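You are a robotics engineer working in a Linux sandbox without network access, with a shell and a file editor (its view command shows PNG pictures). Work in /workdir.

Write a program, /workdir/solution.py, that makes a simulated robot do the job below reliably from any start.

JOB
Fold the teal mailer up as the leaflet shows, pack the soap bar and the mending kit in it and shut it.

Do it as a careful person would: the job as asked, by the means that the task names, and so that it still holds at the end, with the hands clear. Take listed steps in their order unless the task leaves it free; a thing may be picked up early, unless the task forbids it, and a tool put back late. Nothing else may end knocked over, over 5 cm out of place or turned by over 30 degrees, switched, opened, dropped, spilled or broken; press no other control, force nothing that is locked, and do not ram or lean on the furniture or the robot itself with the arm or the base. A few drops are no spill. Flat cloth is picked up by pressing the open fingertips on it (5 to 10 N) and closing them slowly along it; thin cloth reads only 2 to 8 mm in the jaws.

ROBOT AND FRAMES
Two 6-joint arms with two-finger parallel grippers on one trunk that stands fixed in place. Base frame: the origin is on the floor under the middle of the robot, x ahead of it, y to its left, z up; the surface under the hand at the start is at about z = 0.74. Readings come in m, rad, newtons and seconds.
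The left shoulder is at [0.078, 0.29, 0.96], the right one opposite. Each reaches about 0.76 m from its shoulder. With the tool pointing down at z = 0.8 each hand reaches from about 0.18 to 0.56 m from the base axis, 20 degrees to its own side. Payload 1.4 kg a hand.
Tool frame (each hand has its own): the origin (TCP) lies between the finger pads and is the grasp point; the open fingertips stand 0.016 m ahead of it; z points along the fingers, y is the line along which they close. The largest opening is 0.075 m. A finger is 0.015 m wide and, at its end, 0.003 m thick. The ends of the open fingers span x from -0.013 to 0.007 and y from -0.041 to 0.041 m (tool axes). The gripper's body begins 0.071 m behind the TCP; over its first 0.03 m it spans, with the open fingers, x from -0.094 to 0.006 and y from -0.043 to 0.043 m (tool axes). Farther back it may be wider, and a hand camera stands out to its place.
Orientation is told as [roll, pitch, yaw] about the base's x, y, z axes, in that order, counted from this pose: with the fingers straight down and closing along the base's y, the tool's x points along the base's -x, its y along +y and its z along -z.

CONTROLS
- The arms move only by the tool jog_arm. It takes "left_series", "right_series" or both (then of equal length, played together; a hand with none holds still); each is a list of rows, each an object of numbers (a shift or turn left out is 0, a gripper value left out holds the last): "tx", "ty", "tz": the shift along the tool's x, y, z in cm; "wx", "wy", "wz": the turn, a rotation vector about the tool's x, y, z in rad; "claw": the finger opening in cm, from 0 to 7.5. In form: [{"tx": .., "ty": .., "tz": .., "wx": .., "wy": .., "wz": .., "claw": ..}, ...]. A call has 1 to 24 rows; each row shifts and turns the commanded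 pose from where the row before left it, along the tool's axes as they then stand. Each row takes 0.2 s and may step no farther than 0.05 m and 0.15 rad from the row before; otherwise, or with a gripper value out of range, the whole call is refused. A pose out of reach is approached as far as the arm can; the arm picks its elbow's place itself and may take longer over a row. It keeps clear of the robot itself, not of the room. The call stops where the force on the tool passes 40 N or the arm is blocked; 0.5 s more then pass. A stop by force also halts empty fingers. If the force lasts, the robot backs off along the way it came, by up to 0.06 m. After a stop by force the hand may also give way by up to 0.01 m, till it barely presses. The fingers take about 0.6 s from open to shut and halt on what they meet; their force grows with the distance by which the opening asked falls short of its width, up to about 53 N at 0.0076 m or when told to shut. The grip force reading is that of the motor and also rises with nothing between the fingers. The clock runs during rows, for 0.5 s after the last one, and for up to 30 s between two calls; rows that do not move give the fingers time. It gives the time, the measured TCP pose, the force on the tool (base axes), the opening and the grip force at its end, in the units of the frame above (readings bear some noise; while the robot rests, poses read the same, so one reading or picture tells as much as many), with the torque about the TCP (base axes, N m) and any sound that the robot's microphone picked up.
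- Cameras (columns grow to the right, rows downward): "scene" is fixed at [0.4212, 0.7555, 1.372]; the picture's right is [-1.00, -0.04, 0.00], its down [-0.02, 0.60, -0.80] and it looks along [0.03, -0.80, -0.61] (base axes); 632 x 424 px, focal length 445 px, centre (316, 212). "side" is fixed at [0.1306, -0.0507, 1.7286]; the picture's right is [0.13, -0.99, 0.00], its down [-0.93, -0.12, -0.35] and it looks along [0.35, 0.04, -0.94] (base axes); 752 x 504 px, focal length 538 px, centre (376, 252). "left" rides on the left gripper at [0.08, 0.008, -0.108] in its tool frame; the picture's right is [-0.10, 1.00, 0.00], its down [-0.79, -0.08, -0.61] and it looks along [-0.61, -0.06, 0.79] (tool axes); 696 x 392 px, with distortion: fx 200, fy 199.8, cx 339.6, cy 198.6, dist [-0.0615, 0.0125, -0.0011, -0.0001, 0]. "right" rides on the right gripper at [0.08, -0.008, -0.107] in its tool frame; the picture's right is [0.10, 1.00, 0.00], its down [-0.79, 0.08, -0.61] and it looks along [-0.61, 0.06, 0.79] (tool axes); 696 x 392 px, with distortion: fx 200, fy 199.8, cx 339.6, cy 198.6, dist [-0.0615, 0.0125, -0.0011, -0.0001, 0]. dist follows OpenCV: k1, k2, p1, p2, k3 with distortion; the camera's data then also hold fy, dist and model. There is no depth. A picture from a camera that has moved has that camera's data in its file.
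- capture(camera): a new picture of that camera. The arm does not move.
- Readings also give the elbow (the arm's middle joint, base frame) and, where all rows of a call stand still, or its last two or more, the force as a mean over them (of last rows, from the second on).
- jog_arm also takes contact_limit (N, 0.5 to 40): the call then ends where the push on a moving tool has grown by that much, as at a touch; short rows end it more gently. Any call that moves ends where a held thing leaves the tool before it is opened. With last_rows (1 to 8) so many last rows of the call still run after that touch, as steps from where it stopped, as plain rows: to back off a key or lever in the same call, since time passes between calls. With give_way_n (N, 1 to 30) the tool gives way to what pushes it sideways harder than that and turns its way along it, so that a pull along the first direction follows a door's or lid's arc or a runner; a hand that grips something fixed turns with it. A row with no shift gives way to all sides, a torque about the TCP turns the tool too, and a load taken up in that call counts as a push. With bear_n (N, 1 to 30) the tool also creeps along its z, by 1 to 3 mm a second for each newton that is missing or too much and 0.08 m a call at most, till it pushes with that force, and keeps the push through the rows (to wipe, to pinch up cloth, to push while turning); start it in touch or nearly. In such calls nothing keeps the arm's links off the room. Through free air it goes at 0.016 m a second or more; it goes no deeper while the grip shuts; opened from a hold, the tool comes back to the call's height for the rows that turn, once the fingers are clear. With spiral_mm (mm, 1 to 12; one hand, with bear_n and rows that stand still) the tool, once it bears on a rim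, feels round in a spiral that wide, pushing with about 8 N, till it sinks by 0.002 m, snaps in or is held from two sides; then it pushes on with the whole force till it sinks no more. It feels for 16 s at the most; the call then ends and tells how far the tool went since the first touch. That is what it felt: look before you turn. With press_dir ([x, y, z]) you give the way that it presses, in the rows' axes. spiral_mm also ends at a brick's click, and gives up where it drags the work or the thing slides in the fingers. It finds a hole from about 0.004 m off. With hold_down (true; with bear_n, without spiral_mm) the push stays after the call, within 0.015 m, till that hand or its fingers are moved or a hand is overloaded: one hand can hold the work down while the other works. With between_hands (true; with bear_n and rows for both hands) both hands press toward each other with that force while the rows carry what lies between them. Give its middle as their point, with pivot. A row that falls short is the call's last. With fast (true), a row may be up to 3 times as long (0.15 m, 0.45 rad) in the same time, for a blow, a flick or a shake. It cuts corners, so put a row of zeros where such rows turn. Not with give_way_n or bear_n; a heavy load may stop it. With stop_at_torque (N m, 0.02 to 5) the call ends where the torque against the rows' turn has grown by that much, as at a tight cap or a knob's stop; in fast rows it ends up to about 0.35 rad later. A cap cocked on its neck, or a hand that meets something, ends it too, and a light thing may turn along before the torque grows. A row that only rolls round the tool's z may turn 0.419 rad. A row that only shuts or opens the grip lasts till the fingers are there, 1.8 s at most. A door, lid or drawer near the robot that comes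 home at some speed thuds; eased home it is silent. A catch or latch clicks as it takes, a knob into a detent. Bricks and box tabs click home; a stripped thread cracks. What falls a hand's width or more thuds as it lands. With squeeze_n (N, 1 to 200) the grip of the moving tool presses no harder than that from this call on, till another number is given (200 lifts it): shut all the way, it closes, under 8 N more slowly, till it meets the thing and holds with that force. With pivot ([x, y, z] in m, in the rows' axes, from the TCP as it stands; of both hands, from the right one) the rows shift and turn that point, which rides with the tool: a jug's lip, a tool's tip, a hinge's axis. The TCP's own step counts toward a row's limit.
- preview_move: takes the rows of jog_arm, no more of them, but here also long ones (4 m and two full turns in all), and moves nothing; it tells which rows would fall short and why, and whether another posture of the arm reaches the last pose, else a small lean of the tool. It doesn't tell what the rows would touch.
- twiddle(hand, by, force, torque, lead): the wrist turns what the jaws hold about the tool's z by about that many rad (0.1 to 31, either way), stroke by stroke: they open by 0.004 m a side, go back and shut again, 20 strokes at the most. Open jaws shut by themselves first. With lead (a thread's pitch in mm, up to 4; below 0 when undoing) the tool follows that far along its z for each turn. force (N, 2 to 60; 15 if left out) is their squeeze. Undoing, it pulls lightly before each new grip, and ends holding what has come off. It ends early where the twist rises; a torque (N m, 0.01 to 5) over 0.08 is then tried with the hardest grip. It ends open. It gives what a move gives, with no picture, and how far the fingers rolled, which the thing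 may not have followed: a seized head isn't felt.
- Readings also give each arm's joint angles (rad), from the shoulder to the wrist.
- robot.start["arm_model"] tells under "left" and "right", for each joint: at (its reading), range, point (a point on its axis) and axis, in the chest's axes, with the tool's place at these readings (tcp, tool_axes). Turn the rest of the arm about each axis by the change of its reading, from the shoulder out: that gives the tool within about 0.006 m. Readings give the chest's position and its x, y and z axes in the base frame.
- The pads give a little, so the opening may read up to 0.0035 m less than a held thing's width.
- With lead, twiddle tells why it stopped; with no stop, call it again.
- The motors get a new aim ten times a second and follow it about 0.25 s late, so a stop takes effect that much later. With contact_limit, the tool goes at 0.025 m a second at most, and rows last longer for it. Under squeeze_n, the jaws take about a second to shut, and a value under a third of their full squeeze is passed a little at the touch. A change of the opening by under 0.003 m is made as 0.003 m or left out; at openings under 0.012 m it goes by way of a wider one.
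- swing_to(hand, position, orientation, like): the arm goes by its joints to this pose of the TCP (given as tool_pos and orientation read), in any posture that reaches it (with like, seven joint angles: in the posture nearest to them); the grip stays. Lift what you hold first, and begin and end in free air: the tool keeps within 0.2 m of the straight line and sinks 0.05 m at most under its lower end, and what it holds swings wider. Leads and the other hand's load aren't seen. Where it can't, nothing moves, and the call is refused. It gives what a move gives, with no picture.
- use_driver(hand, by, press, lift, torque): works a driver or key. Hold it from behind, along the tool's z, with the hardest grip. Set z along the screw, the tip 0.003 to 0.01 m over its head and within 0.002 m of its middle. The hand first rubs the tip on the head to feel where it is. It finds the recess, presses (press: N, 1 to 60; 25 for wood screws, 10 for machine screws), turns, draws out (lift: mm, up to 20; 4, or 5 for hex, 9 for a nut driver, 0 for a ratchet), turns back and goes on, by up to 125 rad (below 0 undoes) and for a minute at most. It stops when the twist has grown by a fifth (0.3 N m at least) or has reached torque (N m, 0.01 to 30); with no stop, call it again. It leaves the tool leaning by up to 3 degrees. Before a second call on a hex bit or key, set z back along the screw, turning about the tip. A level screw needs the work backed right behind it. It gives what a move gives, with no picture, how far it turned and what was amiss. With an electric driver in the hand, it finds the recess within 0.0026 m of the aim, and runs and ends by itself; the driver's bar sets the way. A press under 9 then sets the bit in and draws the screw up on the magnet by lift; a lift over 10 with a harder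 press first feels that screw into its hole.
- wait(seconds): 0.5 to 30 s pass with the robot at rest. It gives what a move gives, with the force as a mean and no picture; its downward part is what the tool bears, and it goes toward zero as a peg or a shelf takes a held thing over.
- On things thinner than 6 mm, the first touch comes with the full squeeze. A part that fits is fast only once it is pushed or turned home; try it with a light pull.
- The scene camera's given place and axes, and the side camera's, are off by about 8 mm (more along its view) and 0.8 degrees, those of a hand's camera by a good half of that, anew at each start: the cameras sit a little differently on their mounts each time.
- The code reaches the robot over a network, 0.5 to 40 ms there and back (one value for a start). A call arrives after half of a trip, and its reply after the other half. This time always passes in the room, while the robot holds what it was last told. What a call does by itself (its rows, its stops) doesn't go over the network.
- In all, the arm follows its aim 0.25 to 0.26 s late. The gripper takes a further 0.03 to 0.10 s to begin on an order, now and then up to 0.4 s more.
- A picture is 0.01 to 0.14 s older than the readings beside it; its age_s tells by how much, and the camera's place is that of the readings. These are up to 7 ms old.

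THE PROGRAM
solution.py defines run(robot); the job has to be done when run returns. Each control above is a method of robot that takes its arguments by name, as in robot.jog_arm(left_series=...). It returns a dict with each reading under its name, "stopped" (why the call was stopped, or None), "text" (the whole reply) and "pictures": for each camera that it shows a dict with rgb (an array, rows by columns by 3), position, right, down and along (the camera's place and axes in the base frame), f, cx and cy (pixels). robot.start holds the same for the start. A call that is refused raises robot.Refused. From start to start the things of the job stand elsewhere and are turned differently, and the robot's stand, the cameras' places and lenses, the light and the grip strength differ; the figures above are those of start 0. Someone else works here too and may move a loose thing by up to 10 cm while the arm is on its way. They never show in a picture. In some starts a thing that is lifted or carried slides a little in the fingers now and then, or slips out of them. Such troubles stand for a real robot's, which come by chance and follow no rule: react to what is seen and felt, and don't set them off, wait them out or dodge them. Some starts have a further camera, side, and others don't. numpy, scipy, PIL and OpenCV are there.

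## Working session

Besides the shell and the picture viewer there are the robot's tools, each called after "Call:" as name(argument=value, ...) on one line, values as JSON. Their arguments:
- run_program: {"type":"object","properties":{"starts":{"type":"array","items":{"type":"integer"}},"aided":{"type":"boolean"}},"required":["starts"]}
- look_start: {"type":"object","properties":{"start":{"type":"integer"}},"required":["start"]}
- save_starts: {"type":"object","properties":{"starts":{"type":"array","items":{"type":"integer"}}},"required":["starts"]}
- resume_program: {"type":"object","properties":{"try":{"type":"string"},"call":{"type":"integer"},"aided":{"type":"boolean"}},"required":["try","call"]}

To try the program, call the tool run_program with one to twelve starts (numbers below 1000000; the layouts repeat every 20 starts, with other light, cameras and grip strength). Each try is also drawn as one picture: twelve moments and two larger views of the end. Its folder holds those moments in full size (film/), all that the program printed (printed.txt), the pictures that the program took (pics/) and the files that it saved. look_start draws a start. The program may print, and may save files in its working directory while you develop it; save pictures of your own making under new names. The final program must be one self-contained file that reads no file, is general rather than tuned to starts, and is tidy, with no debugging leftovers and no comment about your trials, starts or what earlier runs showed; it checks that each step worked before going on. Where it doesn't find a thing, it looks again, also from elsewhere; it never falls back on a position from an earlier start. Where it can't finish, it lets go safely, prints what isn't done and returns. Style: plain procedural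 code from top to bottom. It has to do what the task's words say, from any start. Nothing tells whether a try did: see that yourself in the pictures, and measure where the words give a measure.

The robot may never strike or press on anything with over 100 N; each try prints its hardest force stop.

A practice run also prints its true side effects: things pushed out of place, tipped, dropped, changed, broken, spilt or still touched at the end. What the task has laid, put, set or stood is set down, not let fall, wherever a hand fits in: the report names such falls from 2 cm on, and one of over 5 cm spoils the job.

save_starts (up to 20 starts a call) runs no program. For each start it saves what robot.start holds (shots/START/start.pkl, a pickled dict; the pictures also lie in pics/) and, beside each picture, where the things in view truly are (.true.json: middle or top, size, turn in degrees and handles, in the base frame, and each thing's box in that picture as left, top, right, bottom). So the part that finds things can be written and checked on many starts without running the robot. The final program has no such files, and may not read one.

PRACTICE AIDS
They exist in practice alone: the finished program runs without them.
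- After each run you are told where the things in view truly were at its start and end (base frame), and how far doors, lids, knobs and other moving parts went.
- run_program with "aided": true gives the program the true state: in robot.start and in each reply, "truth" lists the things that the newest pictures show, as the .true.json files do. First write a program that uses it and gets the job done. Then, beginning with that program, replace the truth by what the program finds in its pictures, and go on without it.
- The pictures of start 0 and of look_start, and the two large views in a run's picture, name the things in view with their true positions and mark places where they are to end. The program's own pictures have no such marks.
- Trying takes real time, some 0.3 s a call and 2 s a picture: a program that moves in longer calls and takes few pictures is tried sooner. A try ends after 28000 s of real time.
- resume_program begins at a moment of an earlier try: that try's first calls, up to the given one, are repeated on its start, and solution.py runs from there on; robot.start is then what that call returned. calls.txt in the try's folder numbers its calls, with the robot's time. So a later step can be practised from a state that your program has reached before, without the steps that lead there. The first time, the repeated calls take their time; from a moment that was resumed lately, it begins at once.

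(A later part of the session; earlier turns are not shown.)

```bash
cd /workdir/dev; wc -l p/*.py; cat p/a_base.py
```

```text
  414 p/a_base.py
  304 p/b_see.py
  126 p/c_track.py
  657 p/d_steps.py
  100 p/e_job.py
 1601 total
"""Fold the teal mailer, pack the soap bar and the mending kit in it, and shut it.

Lengths are in mm, angles in degrees (joint angles in rad) and forces in N. Places are given in
the mailer's frame unless said otherwise: its origin is on the table under the middle of the
mailer's floor, u points toward the lid, v to the left and z up. A hand, or a side of the mailer,
is named by its sign s: +1 is left and -1 is right.
"""
import itertools
import re
from collections import Counter, namedtuple
from contextlib import suppress
from functools import partial
from types import SimpleNamespace

import cv2
import numpy as np
from scipy.ndimage import map_coordinates
from scipy.optimize import least_squares
from scipy.spatial.transform import Rotation

LEFT, RIGHT = 1, -1
SIDES = (LEFT, RIGHT)
HAND = {LEFT: "left", RIGHT: "right"}
TABLE_Z = 740.0
DOWN = np.diag([-1.0, 1.0, -1.0])

S = SimpleNamespace()  # what the program knows of the robot and of the things


class Trouble(Exception):
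    """A step cannot go on as planned."""


# ---------------------------------------------------------------- geometry

def sind(a):
    return np.sin(np.radians(a))


def cosd(a):
    return np.cos(np.radians(a))


def vec(*a):
    return np.array(a, float)


def unit(a):
    return a / (np.linalg.norm(a, axis=-1, keepdims=True) + 1e-12)


def rot(rotvec):
    return cv2.Rodrigues(np.asarray(rotvec, float))[0]


def rotvec(axes):
    return cv2.Rodrigues(np.ascontiguousarray(axes))[0].ravel()


def rx(a):
    return rot([np.radians(a), 0, 0])


def ry(a):
    return rot([0, np.radians(a), 0])


def rz(a):
    return rot([0, 0, np.radians(a)])


def to_base(p, belief=None):
    """A place in the mailer's frame, told in the base frame."""
    x, y, yaw = (S.belief if belief is None else belief)[:3]
    return p @ rz(yaw).T + vec(x, y, TABLE_Z)


def from_base(p, belief=None):
    """A place in the base frame, told in the mailer's frame."""
    x, y, yaw = (S.belief if belief is None else belief)[:3]
    return (p - vec(x, y, TABLE_Z)) @ rz(yaw)


# ---------------------------------------------------------------- the mailer's shape

CARD = 3.0
LOCKED = (90, 81, 98)  # the creases of a finished side: outer wall, wall top, inner wall
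Panel = namedtuple("Panel", "name parent hinge axis range outline")


def rectangle(u0, u1, v0, v1):
    return [(u0, v0), (u1, v0), (u1, v1), (u0, v1)]


def list_panels():
    """The panels of the flat blank, each after the one that it hangs on."""
    tuck = [(222, 72.5), (259, 72.5), (273, 67), (279, 53)]
    ear = [(58, 85), (114, 85), (113.5, 110), (99, 135), (61, 135), (58, 132)]
    wing = [(120, 77), (124.5, 95), (132, 105), (143, 115), (164, 131), (197, 131), (215.5, 77)]
    inner = [(-51.5, 158), (51.5, 158), (48.5, 220), (-48.5, 220)]
    rows = [("floor", None, (0, 0), (0, 1), (0, 0), rectangle(-54, 54, -88, 88)),
            ("front", "floor", (-54, 0), (0, 1), (0, 105), rectangle(-116.5, -54, -85, 85)),
            ("back", "floor", (54, 0), (0, -1), (0, 105), rectangle(54, 117, -85, 85)),
            ("lid", "back", (117, 0), (0, -1), (-44, 93), rectangle(117, 222, -77, 77)),
            ("tuck", "lid", (222, 0), (0, -1), (-8, 93), tuck + [(u, -v) for u, v in tuck[::-1]])]
    for s in SIDES:
        for name, parent, hinge, limits, outline in (
                ("front ear", "front", 85, (-56, 109), [(-u, v) for u, v in ear]),
                ("back ear", "back", 85, (-56, 109), ear),
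                ("wing", "lid", 77, (-20, 109), wing),
                ("outer", "floor", 88, (-2, 91), rectangle(-55.5, 55.5, 88, 151.4)),
                ("top", ("outer", s), 151.4, (0, 93), rectangle(-52, 52, 151.4, 158)),
                ("inner", ("top", s), 158, (0, 105), inner)):
            rows.append(((name, s), parent, (0, s * hinge), (s, 0), limits, [(u, s * v) for u, v in outline]))
    return [Panel(name, parent, vec(*hinge, CARD / 2), vec(*axis, 0), limits, vec(*outline))
            for name, parent, hinge, axis, limits, outline in rows]


PANELS = list_panels()
INDEX = {panel.name: k for k, panel in enumerate(PANELS)}


def describe_panels():
    """Each panel's bounding planes, points along its rims, and the creases that move it."""
    planes, rims, moved_by = [], [], np.eye(len(PANELS), dtype=bool)
    for k, panel in enumerate(PANELS):
        if panel.parent:
            moved_by[k] |= moved_by[INDEX[panel.parent]]
        creases = [p for p in PANELS[1:] if panel.name in (p.name, p.parent)]
        corners = np.c_[panel.outline, np.zeros(len(panel.outline))]
        faces = [(0, 0, 1, CARD, True), (0, 0, -1, 0, True)]
        for a, b in zip(corners, np.roll(corners, -1, 0)):
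            along = unit(b - a)
            out = np.cross(along, [0, 0, 1])
            out *= np.sign(out @ (a - corners.mean(0)))
            creased = any(abs(along @ p.axis) > 0.999 and abs(out @ (a - p.hinge)) < 0.1 for p in creases)
            faces.append((*out, out @ a + 0.8 * creased, creased))
            count = int(np.linalg.norm(b - a) / 6)
            for i, z in itertools.product(range(count), (0, CARD)):
                rims.append((*(a + (b - a) * (i + 0.5) / count + 0.8 * creased * out + [0, 0, z]), *along, k))
        planes.append(vec(*faces))
    return planes, vec(*rims), moved_by


PLANES, RIMS, MOVED_BY = describe_panels()


def panel_frames(folds):
    """Axes and origins that carry the flat panels to where these folds put them."""
    axes, origins = np.tile(np.eye(3), (len(PANELS), 1, 1)), np.zeros((len(PANELS), 3))
    for k, panel in enumerate(PANELS[1:], 1):
        parent, turn = INDEX[panel.parent], rot(panel.axis * np.radians(folds[k]))
        axes[k] = axes[parent] @ turn
        origins[k] = axes[parent] @ (panel.hinge - turn @ panel.hinge) + origins[parent]
    return axes, origins


def panel_corners(folds):
    return [np.c_[panel.outline, np.full(len(panel.outline), CARD / 2)] @ axes.T + origin
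            for panel, axes, origin in zip(PANELS, *panel_frames(folds))]


def panel_points(folds):
    """Points spread over the faces of all panels."""
    return np.vstack([c.mean(0) + share * (points - c.mean(0)) for c in panel_corners(folds)
                      for share, points in ((0.8, c), (0.8, (c + np.roll(c, 1, 0)) / 2), (0.35, c))])


def fold(name):
    return S.folds[INDEX[name]]


# ---------------------------------------------------------------- the arms

JOINTS = [0, 1, 3, 4, 5, 6]  # the joints that move, among the seven that are read
STIFFNESS = vec(75, 72, 75, 10, 10, 10)  # N m per rad
FRICTION_LAG = np.radians([0.22, 0.75, 0.65, 0.47, 0.42, 0.27])
TIP = vec(0, 0, 16)

# The belief holds the mailer's x, y and yaw and, for each arm, the errors of its joints (6), of
# its shoulder's place (3), of its camera's axes (3) and place (3), and its shoulder's lean (2).
ARM_PART = {LEFT: slice(3, 20), RIGHT: slice(20, 37)}
ARM_DOUBT = vec(*[1.2] * 6, *[5] * 3, *[0.5] * 3, *[0.8] * 3, 1, 1)
ARM_DRIFT = vec(*[0.04] * 3, *[0.08] * 3, *[0.15] * 3, *[0] * 8)

Pose = namedtuple("Pose", "place axes opening wrench")


def read_arm(start, s):
    model, chest = start["arm_model"][HAND[s]], vec(*start["chest position"])
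    return SimpleNamespace(
        rest=vec(*model["at"])[JOINTS], range=vec(*model["range"])[JOINTS],
        points=(vec(*model["point"])[JOINTS] + chest) * 1000, axes=unit(vec(*model["axis"])[JOINTS]),
        tool=(vec(*model["tcp"]) + chest) * 1000, tool_axes=rot(rotvec_of(vec(*model["tool_axes"]).T)))


def rotvec_of(rounded_axes):
    return Rotation.from_matrix(rounded_axes).as_rotvec()


def forward(s, joints):
    """The TCP's place and axes in the base frame, and the Jacobian there."""
    arm, turn, shift, axes, points = S.arms[s], np.eye(3), np.zeros(3), [], []
    for axis, point, angle in zip(arm.axes, arm.points, joints - arm.rest):
        axes.append(turn @ axis)
        points.append(turn @ point + shift)
        turn = turn @ rot(axis * angle)
        shift = points[-1] - turn @ point
    place = turn @ arm.tool + shift
    return place, turn @ arm.tool_axes, np.vstack([np.cross(axes, place - vec(*points)).T, vec(*axes).T])


def inverse(s, place, axes, joints):
    """Joints for a pose, and by how much the fingertips miss it. At a joint's end the tool leans."""
    low, high = S.arms[s].range.T + vec(0.05, -0.05)[:, None]
    low[2] = max(low[2], 0.26)  # an arm stretched straight sticks
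    for _ in range(40):
        p, a, jacobian = forward(s, joints)
        jacobian[:3] += np.cross(jacobian[3:].T, a @ TIP).T
        jacobian[3:] *= 30
        error = np.r_[place + axes @ TIP - p - a @ TIP, 30 * rotvec(axes @ a.T)]
        free = np.ones(6)
        for _ in range(2):
            usable = jacobian * free
            step = np.linalg.solve(usable.T @ usable + np.eye(6), usable.T @ error)
            free[((joints <= low) & (step < 0)) | ((joints >= high) & (step > 0))] = 0
        if abs(step).max() < 2e-5:
            break
        joints = np.clip(joints + step * min(1, 0.3 / abs(step).max()), low, high)
    return joints, np.linalg.norm(error[:3]) + 0.3 * np.linalg.norm(error[3:])


def read_tool(s, reply):
    axes = Rotation.from_euler("xyz", reply[HAND[s] + "_orientation"]).as_matrix() @ DOWN
    return vec(*reply[HAND[s] + "_tool_pos"]) * 1000, axes


def read_joints(s):
    """The model's joint angles for the tool pose that was read last."""
    place, axes = read_tool(s, S.reply)
    joints = vec(*S.reply[HAND[s] + "_joint angles"])[JOINTS]
    for _ in range(4):
        p, a, jacobian = forward(s, joints)
        joints = joints + np.linalg.lstsq(jacobian, np.r_[place - p, rotvec(axes @ a.T)], rcond=1e-6)[0]
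    return joints


def joint_errors(s, joints, belief):
    """How far the links lie from what the motors read: fixed offsets, and the wrist's sag."""
    _, axes, jacobian = forward(s, joints)
    lift = jacobian[2] + np.cross(jacobian[3:].T, axes @ vec(-40, 0, -110))[:, 2]
    return np.radians(belief[ARM_PART[s]][:6] - 0.0066 * lift * vec(0, 0, 0, 1, 1, 0))


def shoulder(s, belief):
    """The turn and shift that carry the model's arm to where the true arm stands."""
    errors, origin = belief[ARM_PART[s]], S.arms[s].points[0]
    lean = rot(np.radians([errors[15], errors[16], 0]))
    return lean, origin - lean @ origin + errors[6:9]


def tool_pose(s, joints, belief):
    place, axes, _ = forward(s, joints + joint_errors(s, joints, belief))
    lean, shift = shoulder(s, belief)
    return from_base(lean @ place + shift, belief), rz(-belief[2]) @ lean @ axes


def joints_for(s, place, axes, near):
    lean, shift = shoulder(s, S.belief)
    joints, miss = inverse(s, (to_base(place) - shift) @ lean, lean.T @ rz(S.belief[2]) @ axes,
                           near + joint_errors(s, near, S.belief))
    return joints - joint_errors(s, joints, S.belief), miss


def pose(point, axes, opening=0, force=(0, 0, 0), tip=TIP):
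    """The pose that brings a point of the fingers (tip, in tool axes) to a place, pushing with a force."""
    lever = axes @ vec(*tip)
    return Pose(vec(*point) - lever, axes, opening, np.r_[force, np.cross(lever, force) / 1000])


def shifted(p, *by):
    """A pose moved by some way, without its push."""
    return p._replace(place=p.place + vec(*by), wrench=np.zeros(6))


def turned(p, centre, turn):
    return p._replace(place=centre + turn @ (p.place - centre), axes=turn @ p.axes)


def upright(s, tilt=0, pitch=0):
    """Jaws closing along v; the wrist tilted to its own side and pitched toward the robot."""
    return rx(-s * tilt) @ ry(-pitch) @ DOWN


def leaning(s, lean, toward, spin):
    """The wrist leant toward a bearing (0 the robot, 90 its own side), and spun about the fingers."""
    return rz(-s * toward) @ ry(-lean) @ rz(s * (toward + spin)) @ DOWN


def aim(s):
    """The pose that a hand was last sent to."""
    arm = S.arms[s]
    return Pose(*tool_pose(s, arm.aim, S.belief), arm.opening, arm.wrench)


def fingertips(s):
    place, axes = tool_pose(s, read_joints(s), S.belief)
    return place + axes @ TIP


def opening(s):
    return S.reply[HAND[s] + "_opening"] * 1000


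def call(control, **arguments):
    try:
        reply = getattr(S.robot, control)(**arguments)
    except S.robot.Refused as why:
        raise Trouble(f"the robot refused a call: {why}") from None
    if "left_tool_pos" in reply:
        S.reply = reply
    S.clicks += sum(line.count("click") for line in reply["text"].splitlines() if "heard" in line)
    return reply


def command(s):
    """Joint commands that make a soft arm stay at its aim against friction and give its push."""
    arm, yaw = S.arms[s], rz(S.belief[2])
    wrench = np.r_[yaw @ arm.wrench[:3] / 1000, yaw @ arm.wrench[3:]]
    joints = arm.aim + forward(s, arm.aim)[2].T @ wrench / STIFFNESS + arm.lag
    return np.clip(joints, arm.range[:, 0] + 0.005, arm.range[:, 1] - 0.005)


def move(paths, speed=150, turn=0.7, rest=0, **options):
    """Take the hands through their lists of poses, in step with each other."""
    paths = {s: [path] if isinstance(path, Pose) else path for s, path in paths.items()}
    plan, last = {s: [] for s in paths}, {s: aim(s) for s in paths}
    before = {s: dict(vars(S.arms[s])) for s in paths}
    for i in range(max(map(len, paths.values()))):
        goals = {s: path[min(i, len(path) - 1)] for s, path in paths.items()}
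        count = int(np.ceil(max(rows_needed(s, last[s], goals[s], speed, turn) for s in paths)))
        for (s, b), row in itertools.product(goals.items(), range(count)):
            arm, a, t = S.arms[s], last[s], (row + 1) / count
            joints, miss = joints_for(s, a.place + t * (b.place - a.place),
                                      a.axes @ rot(t * rotvec(a.axes.T @ b.axes)), arm.aim)
            if miss > 6:
                for side in paths:
                    vars(S.arms[side]).update(before[side])
                raise Trouble(f"a pose is out of the {HAND[s]} arm's reach")
            arm.lag = np.clip(arm.lag + 6 * (joints - arm.aim), -FRICTION_LAG, FRICTION_LAG)
            arm.aim, arm.wrench = joints, a.wrench + t * (b.wrench - a.wrench)
            arm.opening = a.opening + t * (b.opening - a.opening)
            plan[s].append((command(s), arm.opening))
        last = goals
    play({s: rows + rows[-1:] * rest for s, rows in plan.items()}, **options)


def rows_needed(s, a, b, speed, turn):
    near = joints_for(s, a.place, a.axes, S.arms[s].aim)[0]
    far = joints_for(s, b.place, b.axes, near)[0]
    return max(1, np.linalg.norm(b.place - a.place) / (0.2 * speed), abs(far - near).max() / (0.2 * turn),
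               np.linalg.norm(rotvec(a.axes.T @ b.axes)) / min(0.2 * turn, 0.1),
               np.linalg.norm(b.wrench[:3] - a.wrench[:3]) / 3)


def play(plan, **options):
    """Send planned joint commands and openings as rows of jog_arm."""
    shortfall, resting = 0, [f"({HAND[s]} hand)" for s in SIDES if s not in plan]
    while any(plan.values()):
        series = {HAND[s] + "_series": [row_to(s, *step) for step in steps[:24]] for s, steps in plan.items()}
        reply = call("jog_arm", **series, **options)
        for metres in re.findall(r"short by ([\d.]+) m", reply["text"]):
            shortfall = max(shortfall, 1000 * float(metres))
            for s in plan:
                S.arms[s].adrift = True
        why = reply["stopped"]
        if not why:
            plan = {s: steps[24:] for s, steps in plan.items()}
            continue
        # A stop leaves both arms' commands where the arms are. The move goes on if only
        # card has left the fingers or, once, if a jolt has reached the hand that holds the box.
        harmless = "left the tool" in why or (resting and resting.pop() in why)
        row = re.search(r"row (\d+)", why) if harmless else None
        length = max(map(len, plan.values()))
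        for s, arm in S.arms.items():
            steps = plan.get(s, [(arm.sent, arm.opening)] * length)
            arm.sent, arm.adrift = read_joints(s), True
            if row:
                steps = steps[min(int(row[1]), length) - 1:]
                plan[s] = [(arm.sent + t * (steps[0][0] - arm.sent), steps[0][1]) for t in (0.2, 0.4, 0.6, 0.8)] + steps
            else:
                arm.aim, arm.wrench, arm.lag, arm.opening = arm.sent, np.zeros(6), np.zeros(6), min(opening(s), 75)
        if not row:
            raise Trouble(f"a move was cut short ({why})")
    if shortfall > 15:
        raise Trouble("a move fell short")


def row_to(s, joints, claw):
    (a, a_axes, _), (b, b_axes, _) = forward(s, S.arms[s].sent), forward(s, joints)
    S.arms[s].sent = joints
    values = (*((b - a) @ a_axes / 10), *rotvec(a_axes.T @ b_axes), np.clip(claw, 0, 75) / 10)
    return dict(zip(("tx", "ty", "tz", "wx", "wy", "wz", "claw"), map(float, values)))


def realign(s):
    """Rows are steps, so errors stay: tell a hand in free air its commanded pose outright."""
    arm = S.arms[s]
    place, axes, _ = forward(s, arm.sent)
    call("swing_to", hand=HAND[s], position=(place / 1000).tolist(), like=np.insert(arm.sent, 2, 0).tolist(),
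         orientation=Rotation.from_matrix(axes @ DOWN).as_euler("xyz").tolist())
    arm.adrift = False
```

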